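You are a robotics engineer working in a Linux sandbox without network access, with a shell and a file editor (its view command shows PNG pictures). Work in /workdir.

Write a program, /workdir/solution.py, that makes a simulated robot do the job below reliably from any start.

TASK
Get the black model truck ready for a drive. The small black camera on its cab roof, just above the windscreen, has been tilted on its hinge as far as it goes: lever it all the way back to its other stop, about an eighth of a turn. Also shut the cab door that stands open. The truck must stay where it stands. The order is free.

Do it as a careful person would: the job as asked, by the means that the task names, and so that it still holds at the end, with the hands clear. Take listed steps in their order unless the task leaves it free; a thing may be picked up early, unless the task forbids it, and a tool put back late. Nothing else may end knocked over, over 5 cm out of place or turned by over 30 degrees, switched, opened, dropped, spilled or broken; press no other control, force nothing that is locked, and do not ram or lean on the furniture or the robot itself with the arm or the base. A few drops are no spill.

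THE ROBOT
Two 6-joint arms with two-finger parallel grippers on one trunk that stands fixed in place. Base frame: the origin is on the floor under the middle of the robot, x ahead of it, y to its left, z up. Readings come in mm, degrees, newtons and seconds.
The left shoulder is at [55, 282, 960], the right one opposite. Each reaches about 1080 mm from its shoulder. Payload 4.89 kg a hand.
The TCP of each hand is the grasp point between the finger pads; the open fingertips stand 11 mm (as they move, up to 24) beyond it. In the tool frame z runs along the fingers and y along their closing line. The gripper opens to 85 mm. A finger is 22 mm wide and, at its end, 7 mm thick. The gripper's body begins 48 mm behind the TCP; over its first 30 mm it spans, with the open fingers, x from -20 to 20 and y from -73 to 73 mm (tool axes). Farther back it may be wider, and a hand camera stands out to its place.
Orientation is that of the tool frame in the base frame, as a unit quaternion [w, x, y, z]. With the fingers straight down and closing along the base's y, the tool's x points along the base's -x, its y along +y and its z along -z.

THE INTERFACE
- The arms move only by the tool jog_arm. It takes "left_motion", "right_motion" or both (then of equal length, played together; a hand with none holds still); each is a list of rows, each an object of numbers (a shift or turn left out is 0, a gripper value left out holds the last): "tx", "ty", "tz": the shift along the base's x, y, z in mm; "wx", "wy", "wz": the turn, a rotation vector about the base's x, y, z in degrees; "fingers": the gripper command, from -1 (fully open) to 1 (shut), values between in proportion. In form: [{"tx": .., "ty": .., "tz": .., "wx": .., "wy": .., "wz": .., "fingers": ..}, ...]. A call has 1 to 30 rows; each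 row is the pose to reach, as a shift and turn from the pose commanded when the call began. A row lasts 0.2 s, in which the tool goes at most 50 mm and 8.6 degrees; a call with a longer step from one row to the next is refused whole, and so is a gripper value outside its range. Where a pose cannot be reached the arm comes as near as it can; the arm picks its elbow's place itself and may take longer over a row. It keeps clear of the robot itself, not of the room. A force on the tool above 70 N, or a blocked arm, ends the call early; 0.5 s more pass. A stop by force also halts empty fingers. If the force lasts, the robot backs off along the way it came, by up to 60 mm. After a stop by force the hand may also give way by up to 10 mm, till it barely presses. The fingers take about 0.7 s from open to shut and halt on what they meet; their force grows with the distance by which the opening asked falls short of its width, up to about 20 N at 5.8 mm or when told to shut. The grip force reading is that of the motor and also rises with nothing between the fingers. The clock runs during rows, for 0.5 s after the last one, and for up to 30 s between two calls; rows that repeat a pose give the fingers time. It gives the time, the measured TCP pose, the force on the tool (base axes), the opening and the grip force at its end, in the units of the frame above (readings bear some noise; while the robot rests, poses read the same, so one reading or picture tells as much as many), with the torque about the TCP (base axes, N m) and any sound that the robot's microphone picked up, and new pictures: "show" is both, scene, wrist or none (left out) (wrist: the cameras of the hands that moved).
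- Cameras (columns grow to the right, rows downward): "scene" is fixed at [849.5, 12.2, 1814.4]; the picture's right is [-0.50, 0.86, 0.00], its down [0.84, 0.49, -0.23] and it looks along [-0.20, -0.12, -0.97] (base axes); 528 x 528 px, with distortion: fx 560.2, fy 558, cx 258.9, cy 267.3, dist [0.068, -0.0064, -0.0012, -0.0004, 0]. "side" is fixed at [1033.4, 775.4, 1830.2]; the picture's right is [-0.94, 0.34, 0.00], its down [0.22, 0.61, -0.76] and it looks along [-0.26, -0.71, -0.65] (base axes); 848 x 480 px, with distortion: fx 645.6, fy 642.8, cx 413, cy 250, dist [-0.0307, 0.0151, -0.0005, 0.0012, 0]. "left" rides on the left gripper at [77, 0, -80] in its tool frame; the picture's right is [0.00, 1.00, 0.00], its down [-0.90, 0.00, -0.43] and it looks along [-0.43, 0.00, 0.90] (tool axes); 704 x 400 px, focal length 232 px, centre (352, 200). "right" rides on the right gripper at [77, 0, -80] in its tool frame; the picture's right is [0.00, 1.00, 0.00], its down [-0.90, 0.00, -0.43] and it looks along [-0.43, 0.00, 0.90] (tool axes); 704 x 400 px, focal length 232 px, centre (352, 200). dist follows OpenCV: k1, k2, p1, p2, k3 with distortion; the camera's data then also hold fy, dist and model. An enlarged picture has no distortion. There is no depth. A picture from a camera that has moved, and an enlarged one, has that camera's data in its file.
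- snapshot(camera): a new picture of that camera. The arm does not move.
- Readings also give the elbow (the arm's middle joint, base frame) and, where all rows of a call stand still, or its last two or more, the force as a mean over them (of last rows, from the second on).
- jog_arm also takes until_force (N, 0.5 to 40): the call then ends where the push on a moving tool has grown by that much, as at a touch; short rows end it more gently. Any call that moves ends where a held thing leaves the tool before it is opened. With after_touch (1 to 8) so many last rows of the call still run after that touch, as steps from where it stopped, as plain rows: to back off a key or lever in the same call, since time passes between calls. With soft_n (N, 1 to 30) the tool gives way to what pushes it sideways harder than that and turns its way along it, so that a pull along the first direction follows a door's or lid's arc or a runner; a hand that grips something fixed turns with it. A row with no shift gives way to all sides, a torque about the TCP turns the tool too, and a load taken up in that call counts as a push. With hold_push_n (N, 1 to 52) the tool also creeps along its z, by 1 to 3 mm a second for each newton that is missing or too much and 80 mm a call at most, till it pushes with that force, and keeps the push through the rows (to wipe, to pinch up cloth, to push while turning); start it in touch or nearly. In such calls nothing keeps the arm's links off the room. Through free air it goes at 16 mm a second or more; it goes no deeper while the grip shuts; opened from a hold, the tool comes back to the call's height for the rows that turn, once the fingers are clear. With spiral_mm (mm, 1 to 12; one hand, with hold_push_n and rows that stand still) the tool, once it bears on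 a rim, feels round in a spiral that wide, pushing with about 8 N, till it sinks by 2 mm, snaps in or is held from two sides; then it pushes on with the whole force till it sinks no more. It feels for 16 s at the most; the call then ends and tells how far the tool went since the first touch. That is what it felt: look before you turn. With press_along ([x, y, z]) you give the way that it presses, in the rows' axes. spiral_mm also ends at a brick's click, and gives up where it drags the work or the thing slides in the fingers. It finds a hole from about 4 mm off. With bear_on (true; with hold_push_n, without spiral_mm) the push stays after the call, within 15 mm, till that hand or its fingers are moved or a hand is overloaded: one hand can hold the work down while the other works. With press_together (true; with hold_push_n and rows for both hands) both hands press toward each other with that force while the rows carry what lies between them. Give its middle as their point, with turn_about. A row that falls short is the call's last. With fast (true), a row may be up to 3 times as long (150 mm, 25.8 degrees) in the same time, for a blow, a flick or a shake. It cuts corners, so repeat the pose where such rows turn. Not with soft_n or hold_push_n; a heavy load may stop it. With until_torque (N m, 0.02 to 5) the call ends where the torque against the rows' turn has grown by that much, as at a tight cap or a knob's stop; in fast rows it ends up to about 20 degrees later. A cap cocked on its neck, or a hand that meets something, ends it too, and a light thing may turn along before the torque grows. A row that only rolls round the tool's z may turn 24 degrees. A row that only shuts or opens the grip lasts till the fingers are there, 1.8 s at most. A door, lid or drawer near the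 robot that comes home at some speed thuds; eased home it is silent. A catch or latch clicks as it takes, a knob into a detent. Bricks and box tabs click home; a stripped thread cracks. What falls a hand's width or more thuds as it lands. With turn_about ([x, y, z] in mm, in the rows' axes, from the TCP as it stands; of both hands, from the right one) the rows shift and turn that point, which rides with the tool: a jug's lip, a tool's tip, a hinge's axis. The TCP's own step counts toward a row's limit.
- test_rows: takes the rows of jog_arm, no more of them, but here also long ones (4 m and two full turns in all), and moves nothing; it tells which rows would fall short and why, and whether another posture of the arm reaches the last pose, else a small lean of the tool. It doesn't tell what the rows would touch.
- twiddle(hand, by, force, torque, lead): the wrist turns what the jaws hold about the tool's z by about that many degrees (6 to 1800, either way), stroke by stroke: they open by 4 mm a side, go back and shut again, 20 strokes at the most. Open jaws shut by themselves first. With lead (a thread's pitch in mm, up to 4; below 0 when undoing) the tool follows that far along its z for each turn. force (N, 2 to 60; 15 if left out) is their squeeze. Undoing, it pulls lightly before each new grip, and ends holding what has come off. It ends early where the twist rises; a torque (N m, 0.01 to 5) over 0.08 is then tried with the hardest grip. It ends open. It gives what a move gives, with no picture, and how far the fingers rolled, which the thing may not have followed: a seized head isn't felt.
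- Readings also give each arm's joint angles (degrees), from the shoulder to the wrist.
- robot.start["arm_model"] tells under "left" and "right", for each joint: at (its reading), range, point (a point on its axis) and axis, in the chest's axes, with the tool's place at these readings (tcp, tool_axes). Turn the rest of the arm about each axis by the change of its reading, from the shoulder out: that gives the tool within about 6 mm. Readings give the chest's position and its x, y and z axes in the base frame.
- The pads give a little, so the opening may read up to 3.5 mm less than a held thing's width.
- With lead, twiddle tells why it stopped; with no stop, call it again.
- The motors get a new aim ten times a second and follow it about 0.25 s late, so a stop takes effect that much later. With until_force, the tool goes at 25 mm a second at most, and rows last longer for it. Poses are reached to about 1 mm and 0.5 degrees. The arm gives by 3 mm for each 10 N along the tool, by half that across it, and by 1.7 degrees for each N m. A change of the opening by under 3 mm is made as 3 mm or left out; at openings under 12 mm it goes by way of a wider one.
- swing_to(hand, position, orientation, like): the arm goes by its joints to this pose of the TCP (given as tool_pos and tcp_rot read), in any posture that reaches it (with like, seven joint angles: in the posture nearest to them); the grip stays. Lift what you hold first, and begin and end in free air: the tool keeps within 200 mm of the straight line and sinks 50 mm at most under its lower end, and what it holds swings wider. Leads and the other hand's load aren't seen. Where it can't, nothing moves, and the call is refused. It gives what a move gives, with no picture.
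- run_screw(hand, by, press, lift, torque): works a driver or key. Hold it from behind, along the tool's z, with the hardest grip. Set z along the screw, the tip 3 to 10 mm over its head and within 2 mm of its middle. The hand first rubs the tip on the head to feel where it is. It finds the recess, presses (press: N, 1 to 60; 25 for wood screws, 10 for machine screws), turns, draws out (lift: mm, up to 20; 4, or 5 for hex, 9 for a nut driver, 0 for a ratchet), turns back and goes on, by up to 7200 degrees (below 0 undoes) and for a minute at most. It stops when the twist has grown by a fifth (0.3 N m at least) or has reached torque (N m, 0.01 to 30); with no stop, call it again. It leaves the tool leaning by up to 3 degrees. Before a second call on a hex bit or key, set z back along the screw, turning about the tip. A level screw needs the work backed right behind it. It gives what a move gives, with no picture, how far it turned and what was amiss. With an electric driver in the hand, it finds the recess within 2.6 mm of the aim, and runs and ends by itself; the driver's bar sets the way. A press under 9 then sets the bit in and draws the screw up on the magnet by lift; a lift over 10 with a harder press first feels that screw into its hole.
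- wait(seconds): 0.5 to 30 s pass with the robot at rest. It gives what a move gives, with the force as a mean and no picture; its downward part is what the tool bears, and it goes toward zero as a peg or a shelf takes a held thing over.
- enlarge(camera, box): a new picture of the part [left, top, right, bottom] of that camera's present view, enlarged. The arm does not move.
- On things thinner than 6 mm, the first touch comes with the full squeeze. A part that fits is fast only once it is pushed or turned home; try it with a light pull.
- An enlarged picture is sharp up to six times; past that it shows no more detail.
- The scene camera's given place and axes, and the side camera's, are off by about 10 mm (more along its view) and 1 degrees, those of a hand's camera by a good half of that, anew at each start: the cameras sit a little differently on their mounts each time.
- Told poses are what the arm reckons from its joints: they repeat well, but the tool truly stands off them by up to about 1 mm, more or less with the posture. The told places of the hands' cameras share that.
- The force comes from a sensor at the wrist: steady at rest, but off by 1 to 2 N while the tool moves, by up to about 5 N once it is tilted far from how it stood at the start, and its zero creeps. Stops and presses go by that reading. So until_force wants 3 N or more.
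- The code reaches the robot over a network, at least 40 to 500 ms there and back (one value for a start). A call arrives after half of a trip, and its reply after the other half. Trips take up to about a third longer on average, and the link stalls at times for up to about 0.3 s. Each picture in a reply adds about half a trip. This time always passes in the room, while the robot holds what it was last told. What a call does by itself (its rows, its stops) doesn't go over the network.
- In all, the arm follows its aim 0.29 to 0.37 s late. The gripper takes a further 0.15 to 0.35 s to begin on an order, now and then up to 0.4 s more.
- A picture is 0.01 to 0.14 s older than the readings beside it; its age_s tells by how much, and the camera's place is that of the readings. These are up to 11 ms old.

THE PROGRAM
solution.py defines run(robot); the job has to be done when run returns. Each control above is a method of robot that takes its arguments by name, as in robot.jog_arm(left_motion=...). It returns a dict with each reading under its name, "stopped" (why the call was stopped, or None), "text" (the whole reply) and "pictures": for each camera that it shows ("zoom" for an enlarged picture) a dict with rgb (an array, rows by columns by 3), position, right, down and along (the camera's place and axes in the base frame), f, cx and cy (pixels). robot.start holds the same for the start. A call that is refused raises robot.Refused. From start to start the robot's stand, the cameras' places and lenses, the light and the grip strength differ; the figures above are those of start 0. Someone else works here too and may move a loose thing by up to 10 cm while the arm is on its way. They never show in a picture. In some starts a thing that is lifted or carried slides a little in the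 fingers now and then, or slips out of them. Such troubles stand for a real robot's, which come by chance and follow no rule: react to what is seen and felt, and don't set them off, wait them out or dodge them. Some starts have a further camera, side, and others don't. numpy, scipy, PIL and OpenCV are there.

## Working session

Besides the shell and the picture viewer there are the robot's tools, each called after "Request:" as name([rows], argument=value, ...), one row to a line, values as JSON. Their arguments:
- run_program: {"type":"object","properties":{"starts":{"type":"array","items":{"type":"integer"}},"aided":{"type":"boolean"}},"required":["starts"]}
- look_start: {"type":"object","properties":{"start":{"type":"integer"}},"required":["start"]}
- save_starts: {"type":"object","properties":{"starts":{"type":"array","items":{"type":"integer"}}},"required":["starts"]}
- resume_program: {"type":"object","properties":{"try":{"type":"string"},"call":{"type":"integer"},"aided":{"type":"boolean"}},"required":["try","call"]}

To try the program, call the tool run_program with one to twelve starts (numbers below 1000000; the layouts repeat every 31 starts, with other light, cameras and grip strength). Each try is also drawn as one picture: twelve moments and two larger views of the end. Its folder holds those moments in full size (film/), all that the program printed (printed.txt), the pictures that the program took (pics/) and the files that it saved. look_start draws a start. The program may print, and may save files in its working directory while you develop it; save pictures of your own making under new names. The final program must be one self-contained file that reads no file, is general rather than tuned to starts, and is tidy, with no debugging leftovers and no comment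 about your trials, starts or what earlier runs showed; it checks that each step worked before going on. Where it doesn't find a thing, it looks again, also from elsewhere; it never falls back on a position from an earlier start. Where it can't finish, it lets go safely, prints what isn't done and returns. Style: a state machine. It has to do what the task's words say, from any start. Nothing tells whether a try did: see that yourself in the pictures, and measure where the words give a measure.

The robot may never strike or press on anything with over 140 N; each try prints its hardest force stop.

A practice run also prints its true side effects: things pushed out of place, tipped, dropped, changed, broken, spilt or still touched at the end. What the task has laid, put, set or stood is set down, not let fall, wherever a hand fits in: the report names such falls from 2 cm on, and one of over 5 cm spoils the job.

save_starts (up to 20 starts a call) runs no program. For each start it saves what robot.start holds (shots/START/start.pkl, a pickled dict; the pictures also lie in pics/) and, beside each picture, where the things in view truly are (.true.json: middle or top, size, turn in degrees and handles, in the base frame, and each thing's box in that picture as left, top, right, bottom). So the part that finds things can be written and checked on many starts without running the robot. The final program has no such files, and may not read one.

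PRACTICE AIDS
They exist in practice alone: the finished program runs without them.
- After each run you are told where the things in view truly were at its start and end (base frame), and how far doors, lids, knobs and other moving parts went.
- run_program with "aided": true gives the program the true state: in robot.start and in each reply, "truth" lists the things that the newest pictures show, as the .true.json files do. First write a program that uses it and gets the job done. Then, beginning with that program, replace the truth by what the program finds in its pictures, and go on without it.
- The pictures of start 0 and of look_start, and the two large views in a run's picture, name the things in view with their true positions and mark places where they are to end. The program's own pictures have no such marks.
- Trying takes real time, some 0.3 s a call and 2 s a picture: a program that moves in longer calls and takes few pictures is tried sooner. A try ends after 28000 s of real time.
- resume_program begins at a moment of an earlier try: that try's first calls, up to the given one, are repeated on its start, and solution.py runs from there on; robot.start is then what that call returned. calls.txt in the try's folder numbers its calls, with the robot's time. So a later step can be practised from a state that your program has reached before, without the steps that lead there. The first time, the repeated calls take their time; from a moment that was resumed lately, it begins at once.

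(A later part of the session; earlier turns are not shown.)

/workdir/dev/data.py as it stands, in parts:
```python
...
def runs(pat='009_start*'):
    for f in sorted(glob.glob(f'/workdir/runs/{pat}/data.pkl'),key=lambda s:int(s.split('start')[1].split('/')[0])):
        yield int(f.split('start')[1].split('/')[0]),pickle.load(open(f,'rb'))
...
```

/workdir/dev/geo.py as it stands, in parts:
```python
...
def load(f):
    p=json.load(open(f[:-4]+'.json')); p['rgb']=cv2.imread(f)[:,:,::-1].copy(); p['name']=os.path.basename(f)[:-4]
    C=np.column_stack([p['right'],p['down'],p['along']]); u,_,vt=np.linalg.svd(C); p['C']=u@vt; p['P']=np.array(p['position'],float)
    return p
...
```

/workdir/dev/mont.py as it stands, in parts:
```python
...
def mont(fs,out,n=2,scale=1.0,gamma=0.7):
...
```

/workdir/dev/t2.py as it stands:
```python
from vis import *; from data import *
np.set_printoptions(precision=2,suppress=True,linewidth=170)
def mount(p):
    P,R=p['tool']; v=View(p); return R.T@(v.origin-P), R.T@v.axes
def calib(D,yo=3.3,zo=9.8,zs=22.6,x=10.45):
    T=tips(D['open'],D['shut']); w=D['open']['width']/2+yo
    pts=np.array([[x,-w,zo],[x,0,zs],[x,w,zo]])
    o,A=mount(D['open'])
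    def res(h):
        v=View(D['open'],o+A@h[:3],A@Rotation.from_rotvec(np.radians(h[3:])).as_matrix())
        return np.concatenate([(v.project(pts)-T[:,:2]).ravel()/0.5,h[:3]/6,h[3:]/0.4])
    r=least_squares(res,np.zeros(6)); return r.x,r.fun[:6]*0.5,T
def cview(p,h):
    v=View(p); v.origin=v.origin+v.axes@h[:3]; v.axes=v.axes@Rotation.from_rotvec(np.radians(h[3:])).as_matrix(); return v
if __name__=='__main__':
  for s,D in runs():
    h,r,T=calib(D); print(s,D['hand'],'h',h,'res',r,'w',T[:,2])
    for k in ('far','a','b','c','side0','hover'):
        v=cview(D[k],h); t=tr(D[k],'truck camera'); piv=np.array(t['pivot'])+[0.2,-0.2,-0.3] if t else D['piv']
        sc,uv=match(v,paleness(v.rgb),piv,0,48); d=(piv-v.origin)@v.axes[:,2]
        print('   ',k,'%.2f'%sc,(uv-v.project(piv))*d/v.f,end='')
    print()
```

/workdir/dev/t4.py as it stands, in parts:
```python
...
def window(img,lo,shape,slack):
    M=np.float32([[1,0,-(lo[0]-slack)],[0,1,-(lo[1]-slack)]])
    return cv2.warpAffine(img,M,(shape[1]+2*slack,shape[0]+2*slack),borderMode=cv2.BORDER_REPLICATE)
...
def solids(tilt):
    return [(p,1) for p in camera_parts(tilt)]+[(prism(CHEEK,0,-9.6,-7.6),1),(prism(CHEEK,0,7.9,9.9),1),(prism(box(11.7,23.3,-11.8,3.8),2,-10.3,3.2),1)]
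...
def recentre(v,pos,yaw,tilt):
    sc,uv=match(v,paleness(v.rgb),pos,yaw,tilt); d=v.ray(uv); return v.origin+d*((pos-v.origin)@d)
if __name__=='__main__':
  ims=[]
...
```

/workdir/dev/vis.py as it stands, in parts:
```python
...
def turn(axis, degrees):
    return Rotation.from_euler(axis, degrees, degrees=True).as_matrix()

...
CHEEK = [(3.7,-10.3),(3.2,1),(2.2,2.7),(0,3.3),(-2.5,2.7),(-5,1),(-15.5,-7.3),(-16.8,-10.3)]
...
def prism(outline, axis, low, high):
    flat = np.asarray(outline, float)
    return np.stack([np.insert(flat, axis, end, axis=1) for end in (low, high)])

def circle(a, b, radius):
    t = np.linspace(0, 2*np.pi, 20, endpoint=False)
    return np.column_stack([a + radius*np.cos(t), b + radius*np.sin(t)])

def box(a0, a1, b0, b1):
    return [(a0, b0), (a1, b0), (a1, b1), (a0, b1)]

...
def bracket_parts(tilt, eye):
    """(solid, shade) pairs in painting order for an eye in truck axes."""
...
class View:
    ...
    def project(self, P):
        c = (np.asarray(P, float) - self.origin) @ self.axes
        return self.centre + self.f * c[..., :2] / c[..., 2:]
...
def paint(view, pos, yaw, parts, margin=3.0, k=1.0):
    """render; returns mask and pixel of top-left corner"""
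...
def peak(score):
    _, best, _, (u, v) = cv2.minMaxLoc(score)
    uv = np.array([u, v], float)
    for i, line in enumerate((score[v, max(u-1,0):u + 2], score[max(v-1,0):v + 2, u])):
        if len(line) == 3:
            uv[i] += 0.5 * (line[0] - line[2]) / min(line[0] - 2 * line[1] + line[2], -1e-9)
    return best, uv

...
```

View /workdir/m1.png

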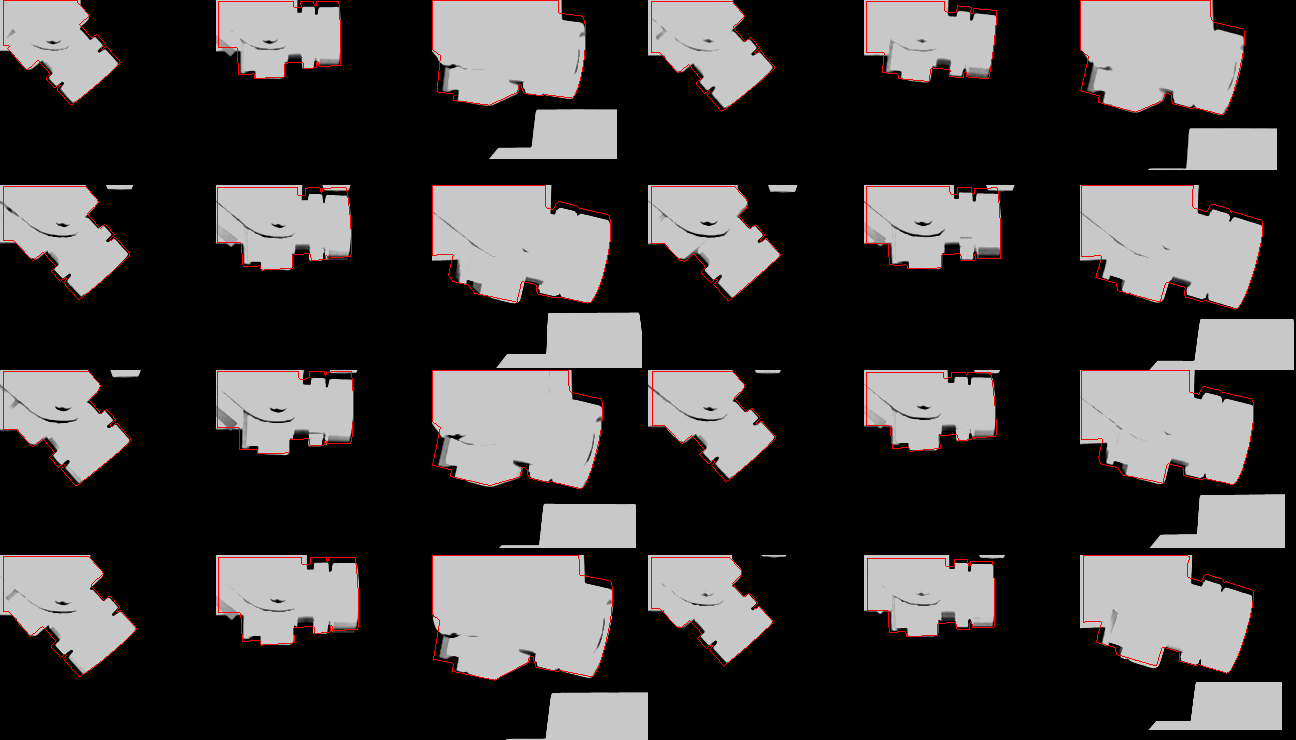

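```bash
cd /workdir/dev && cat > t5.py <<'EOF'
from t4 import *
ims=[]
for s,D in runs():
    if s not in (1,5,11,13): continue
    h,r,T=calib(D)
    for k in ('side0','side1'):
        v=cview(D[k],h); t=tr(D[k],'truck camera'); piv=np.array(t['pivot'])
        p=recentre(v,piv,0,t['now']); c=np.round(v.project(p+[0,0,0])).astype(int)
        im=window(v.rgb[:,:,::-1].copy(),c-[120,90],(190,240),0); K=3
        im=cv2.resize(im,None,fx=K,fy=K,interpolation=cv2.INTER_CUBIC)
        for parts,col in ((solids(t['now']),(0,0,255)),(bracket_parts(t['now'],v.origin-p),(0,255,255)),([(prism(circle(0,0,1.9),0,-21,-19.5),1)],(0,255,0))):
            m,lo=paint(v,p,0,parts,k=K)
            off=lo-(c-[120,90])*K+1
            cs,_=cv2.findContours((m>0.5).astype(np.uint8),cv2.RETR_LIST,cv2.CHAIN_APPROX_NONE,offset=tuple(off.astype(int))); cv2.drawContours(im,cs,-1,col,1)
        ims.append(im)
mont(ims,'/workdir/m1.png',2,0.85,0.8)
EOF
python t5.py
```

```text
(no output)
```

View /workdir/m1.png

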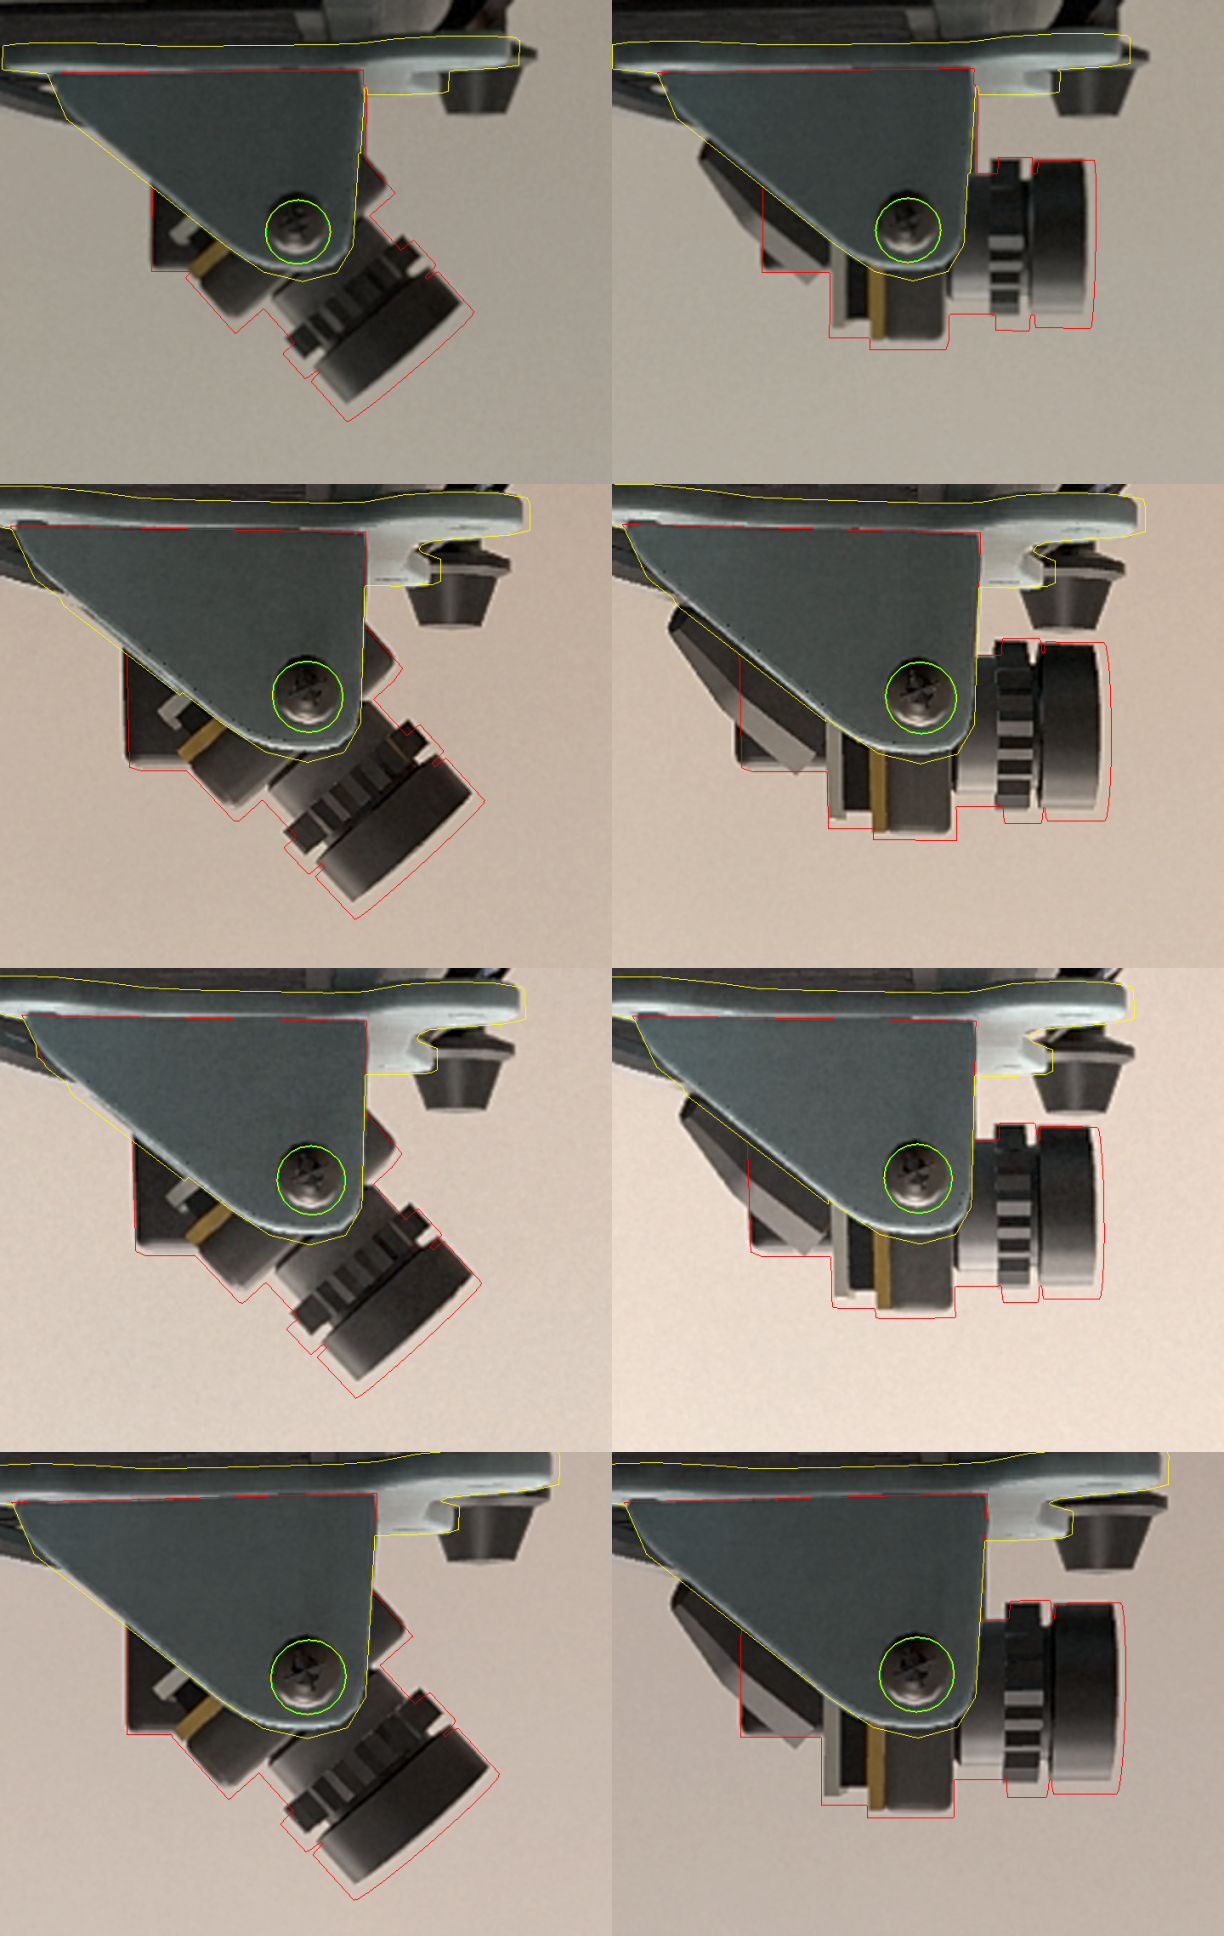

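```bash
cd /workdir/dev && cat > t6.py <<'EOF'
from t4 import *
import vis
from scipy.optimize import minimize
def parts(q,tilt):
    z0,rh,yf,rr,rb,bt,bf,wt,ct,cb=q
    ps=[prism(box(-7,7,2*z0-bt,bt),1,-2.9,bf),prism(box(-6.2,6.2,2*z0-wt,wt),1,-5.6,-2.9),prism(circle(0,z0,rb),1,bf,8),prism(circle(0,z0,rr),1,5,7.1),prism(circle(0,z0,rh),1,7.7,yf)]
    return [(p@turn('x',tilt).T,1) for p in ps]+[(prism(CHEEK,0,-9.6,-7.6),1),(prism(CHEEK,0,7.9,9.9),1),(prism(box(11.7,23.3,cb,3.8),2,-10.3,ct),1)]
S=[]
for s,D in runs():
    h,r,T=calib(D)
    for k in ('side0','side1'):
        v=cview(D[k],h); t=tr(D[k],'truck camera'); p=recentre(v,np.array(t['pivot']),0,t['now'])
        g=cv2.GaussianBlur(v.rgb.astype(np.float32).mean(2),(0,0),0.6)
        w,lo0=paint(v,p,0,[(prism(box(-7,15,-6,15),0,-0.1,0.1),1)],margin=0)
        cut=window(g,lo0,w.shape,0); wall=np.percentile(cut,80)
        S.append((s,v,p,t['now'],lo0,w.shape,cut/wall))
def score(q,e,tilt,hi=0.9,wd=0.25,sl=0):
    s,v,p,t,lo0,shape,rel=e; dark=np.clip((hi-rel)/wd,0,1).astype(np.float32)
    m,lo=paint(v,p,0,parts(q,tilt),margin=12); m=window(m,lo0-lo,shape,-sl)
    return peak(cv2.matchTemplate(dark,m,cv2.TM_CCOEFF_NORMED))[0]
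q=np.array([0.6,5.2,11,5.4,4.3,7.3,1.8,6.6,3.0,-11.8])
for it in range(2):
  for i in range(len(q)):
    c=[q+np.eye(len(q))[i]*d for d in (-0.3,-0.2,-0.1,0,0.1,0.2,0.3)]
    sc=[np.mean([score(x,e,e[3]) for e in S]) for x in c]; q=c[int(np.argmax(sc))]
  print(q,max(sc))
ts=np.arange(-8,58,0.5)
for hi,wd,sl in ((0.9,0.25,0),(0.95,0.15,0),(0.8,0.3,0),(0.9,0.25,1),(0.9,0.25,3)):
    print(hi,wd,sl,[float(ts[near][np.argmax([score(q,e,t,hi,wd,sl) for t in ts[near]])]-e[3]).__round__(1) for e in S for near in [abs(ts-e[3])<7]])
EOF
time python t6.py
```

```text
[  0.6   5.3  11.1   5.4   4.3   7.4   1.7   6.3   3.  -11.5] 0.9577085226774216
[  0.6   5.2  11.1   5.4   4.3   7.5   1.7   6.2   3.  -11.2] 0.9582426585257053
0.9 0.25 0 [0.5, -1.0, 1.0, -0.5, 1.5, 0.0, 0.5, -1.0, 1.0, -0.4, 0.0, -1.0, 0.5, -1.0, 1.0, 0.0]
0.95 0.15 0 [0.5, -1.0, 1.0, 0.0, 1.5, 0.0, 0.5, -1.0, 1.0, -0.4, 0.0, -1.0, 0.5, 0.0, 1.0, 0.0]
0.8 0.3 0 [0.5, -1.0, 1.0, -0.5, 1.5, 0.0, 0.5, -1.0, 1.0, -0.4, 0.0, -1.0, 0.5, -1.0, 1.0, -0.5]
0.9 0.25 1 [0.5, 0.0, 0.5, -0.5, 0.5, 0.0, -0.5, 0.0, 0.5, -0.4, -0.5, -1.0, 0.0, 0.0, -0.5, -1.0]
0.9 0.25 3 [0.5, 0.0, 0.5, -0.5, 0.0, 0.0, -0.5, 0.0, -0.5, -0.4, -0.5, -1.0, 0.0, 0.0, -0.5, -1.0]
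real	0m11.360s
user	0m10.643s
sys	0m0.514s
```

```bash
cd /workdir/dev && cat > t7.py <<'EOF'
from vis import *; from data import *; from mont import mont
import json
def paleness2(rgb,blur=0.8,pc=30):
    im = cv2.GaussianBlur(rgb.astype(np.float32), (0, 0), blur) + 6
    log = np.log(im); green = log[..., 1] - log[..., 0]; blue = log[..., 2] - log[..., 1]
    grey = im.mean(2); dark = (grey > 20) & (np.abs(green)<0.2)&(np.abs(blue)<0.2); dark&=grey<=np.percentile(grey[dark],pc)
    g0,b0=np.median(green[dark]),np.median(blue[dark]); green -= g0; blue -= b0
    return np.clip(green, 0, 0.16) / 0.16 * np.exp(-((blue - 0.05) / 0.1) ** 2 - (np.maximum(green - 0.25, 0) / 0.08) ** 2),(g0,b0)
def cands(pic,n=8):
    v=View(pic); F,wb=paleness2(v.rgb,0.6); g=v.rgb.max(2).astype(np.float32)
    mm=v.f/max((v.origin[2]-950)/max(-v.axes[2,2],0.4),200)
    dark=(g<np.percentile(g,30)).astype(np.float32)
    S=cv2.GaussianBlur(F*F,(0,0),12*mm)*cv2.GaussianBlur(dark,(0,0),30*mm)**2
    out=[]; S0=S.copy()
    for i in range(n):
        _,b,_,uv=cv2.minMaxLoc(S); out.append(uv); cv2.circle(S,uv,int(45*mm),0,-1)
    return np.array(out,float),mm,F,wb
if __name__=='__main__':
  ims=[]
  for cam in ('scene','side'):
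    ranks=[]
    for s in range(31):
        st=pickle.load(open(f'/workdir/shots/{s}/start.pkl','rb')); pic=st['pictures'][cam]
        T=json.load(open(f'/workdir/shots/{s}/pics/000_{cam}.true.json')); T=T if isinstance(T,list) else T['things']
        t=[x for x in T if x['name']=='truck camera']
        if not t: ranks.append('-'); continue
        b=np.array(t[0]['box']).reshape(2,2).mean(0)
        c,mm,F,wb=cands(pic); d=np.abs(c-b).max(1)/mm; k=np.flatnonzero(d<65)
        ranks.append((int(k[0]),int(d[k[0]])) if len(k) else None)
        if cam=='scene' and s<12:
            o=cv2.cvtColor((F*255).astype(np.uint8),cv2.COLOR_GRAY2BGR); cv2.circle(o,tuple(b.astype(int)),25,(0,0,255),1)
            for i,u in enumerate(c[:4]): cv2.putText(o,str(i),tuple(u.astype(int)),0,0.5,(0,255,255),1)
            ims.append(o)
    print(cam,ranks)
  mont(ims,'/workdir/m1.png',4,0.8,1)
EOF
python t7.py
```

```text
scene [(0, 7), (0, 5), (1, 7), (0, 7), (0, 7), (0, 10), (0, 7), (2, 9), (0, 8), (0, 8), (0, 10), (0, 9), (2, 7), (0, 10), (0, 12), (0, 9), (5, 10), (0, 8), (0, 11), (0, 12), (0, 8), (3, 9), (0, 9), (0, 11), (0, 10), (0, 9), (0, 8), (0, 10), (0, 7), (0, 11), (0, 8)]
side [(0, 9), (0, 9), (1, 43), (0, 9), (0, 48), (0, 10), (0, 13), (0, 9), (0, 11), (0, 12), (0, 17), (0, 11), (0, 13), (0, 50), (0, 59), (0, 10), (0, 37), (0, 9), (0, 46), (0, 10), (0, 8), (0, 8), (0, 9), (0, 8), (0, 47), (0, 14), (0, 9), (0, 11), (0, 47), (0, 14), (0, 47)]
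```

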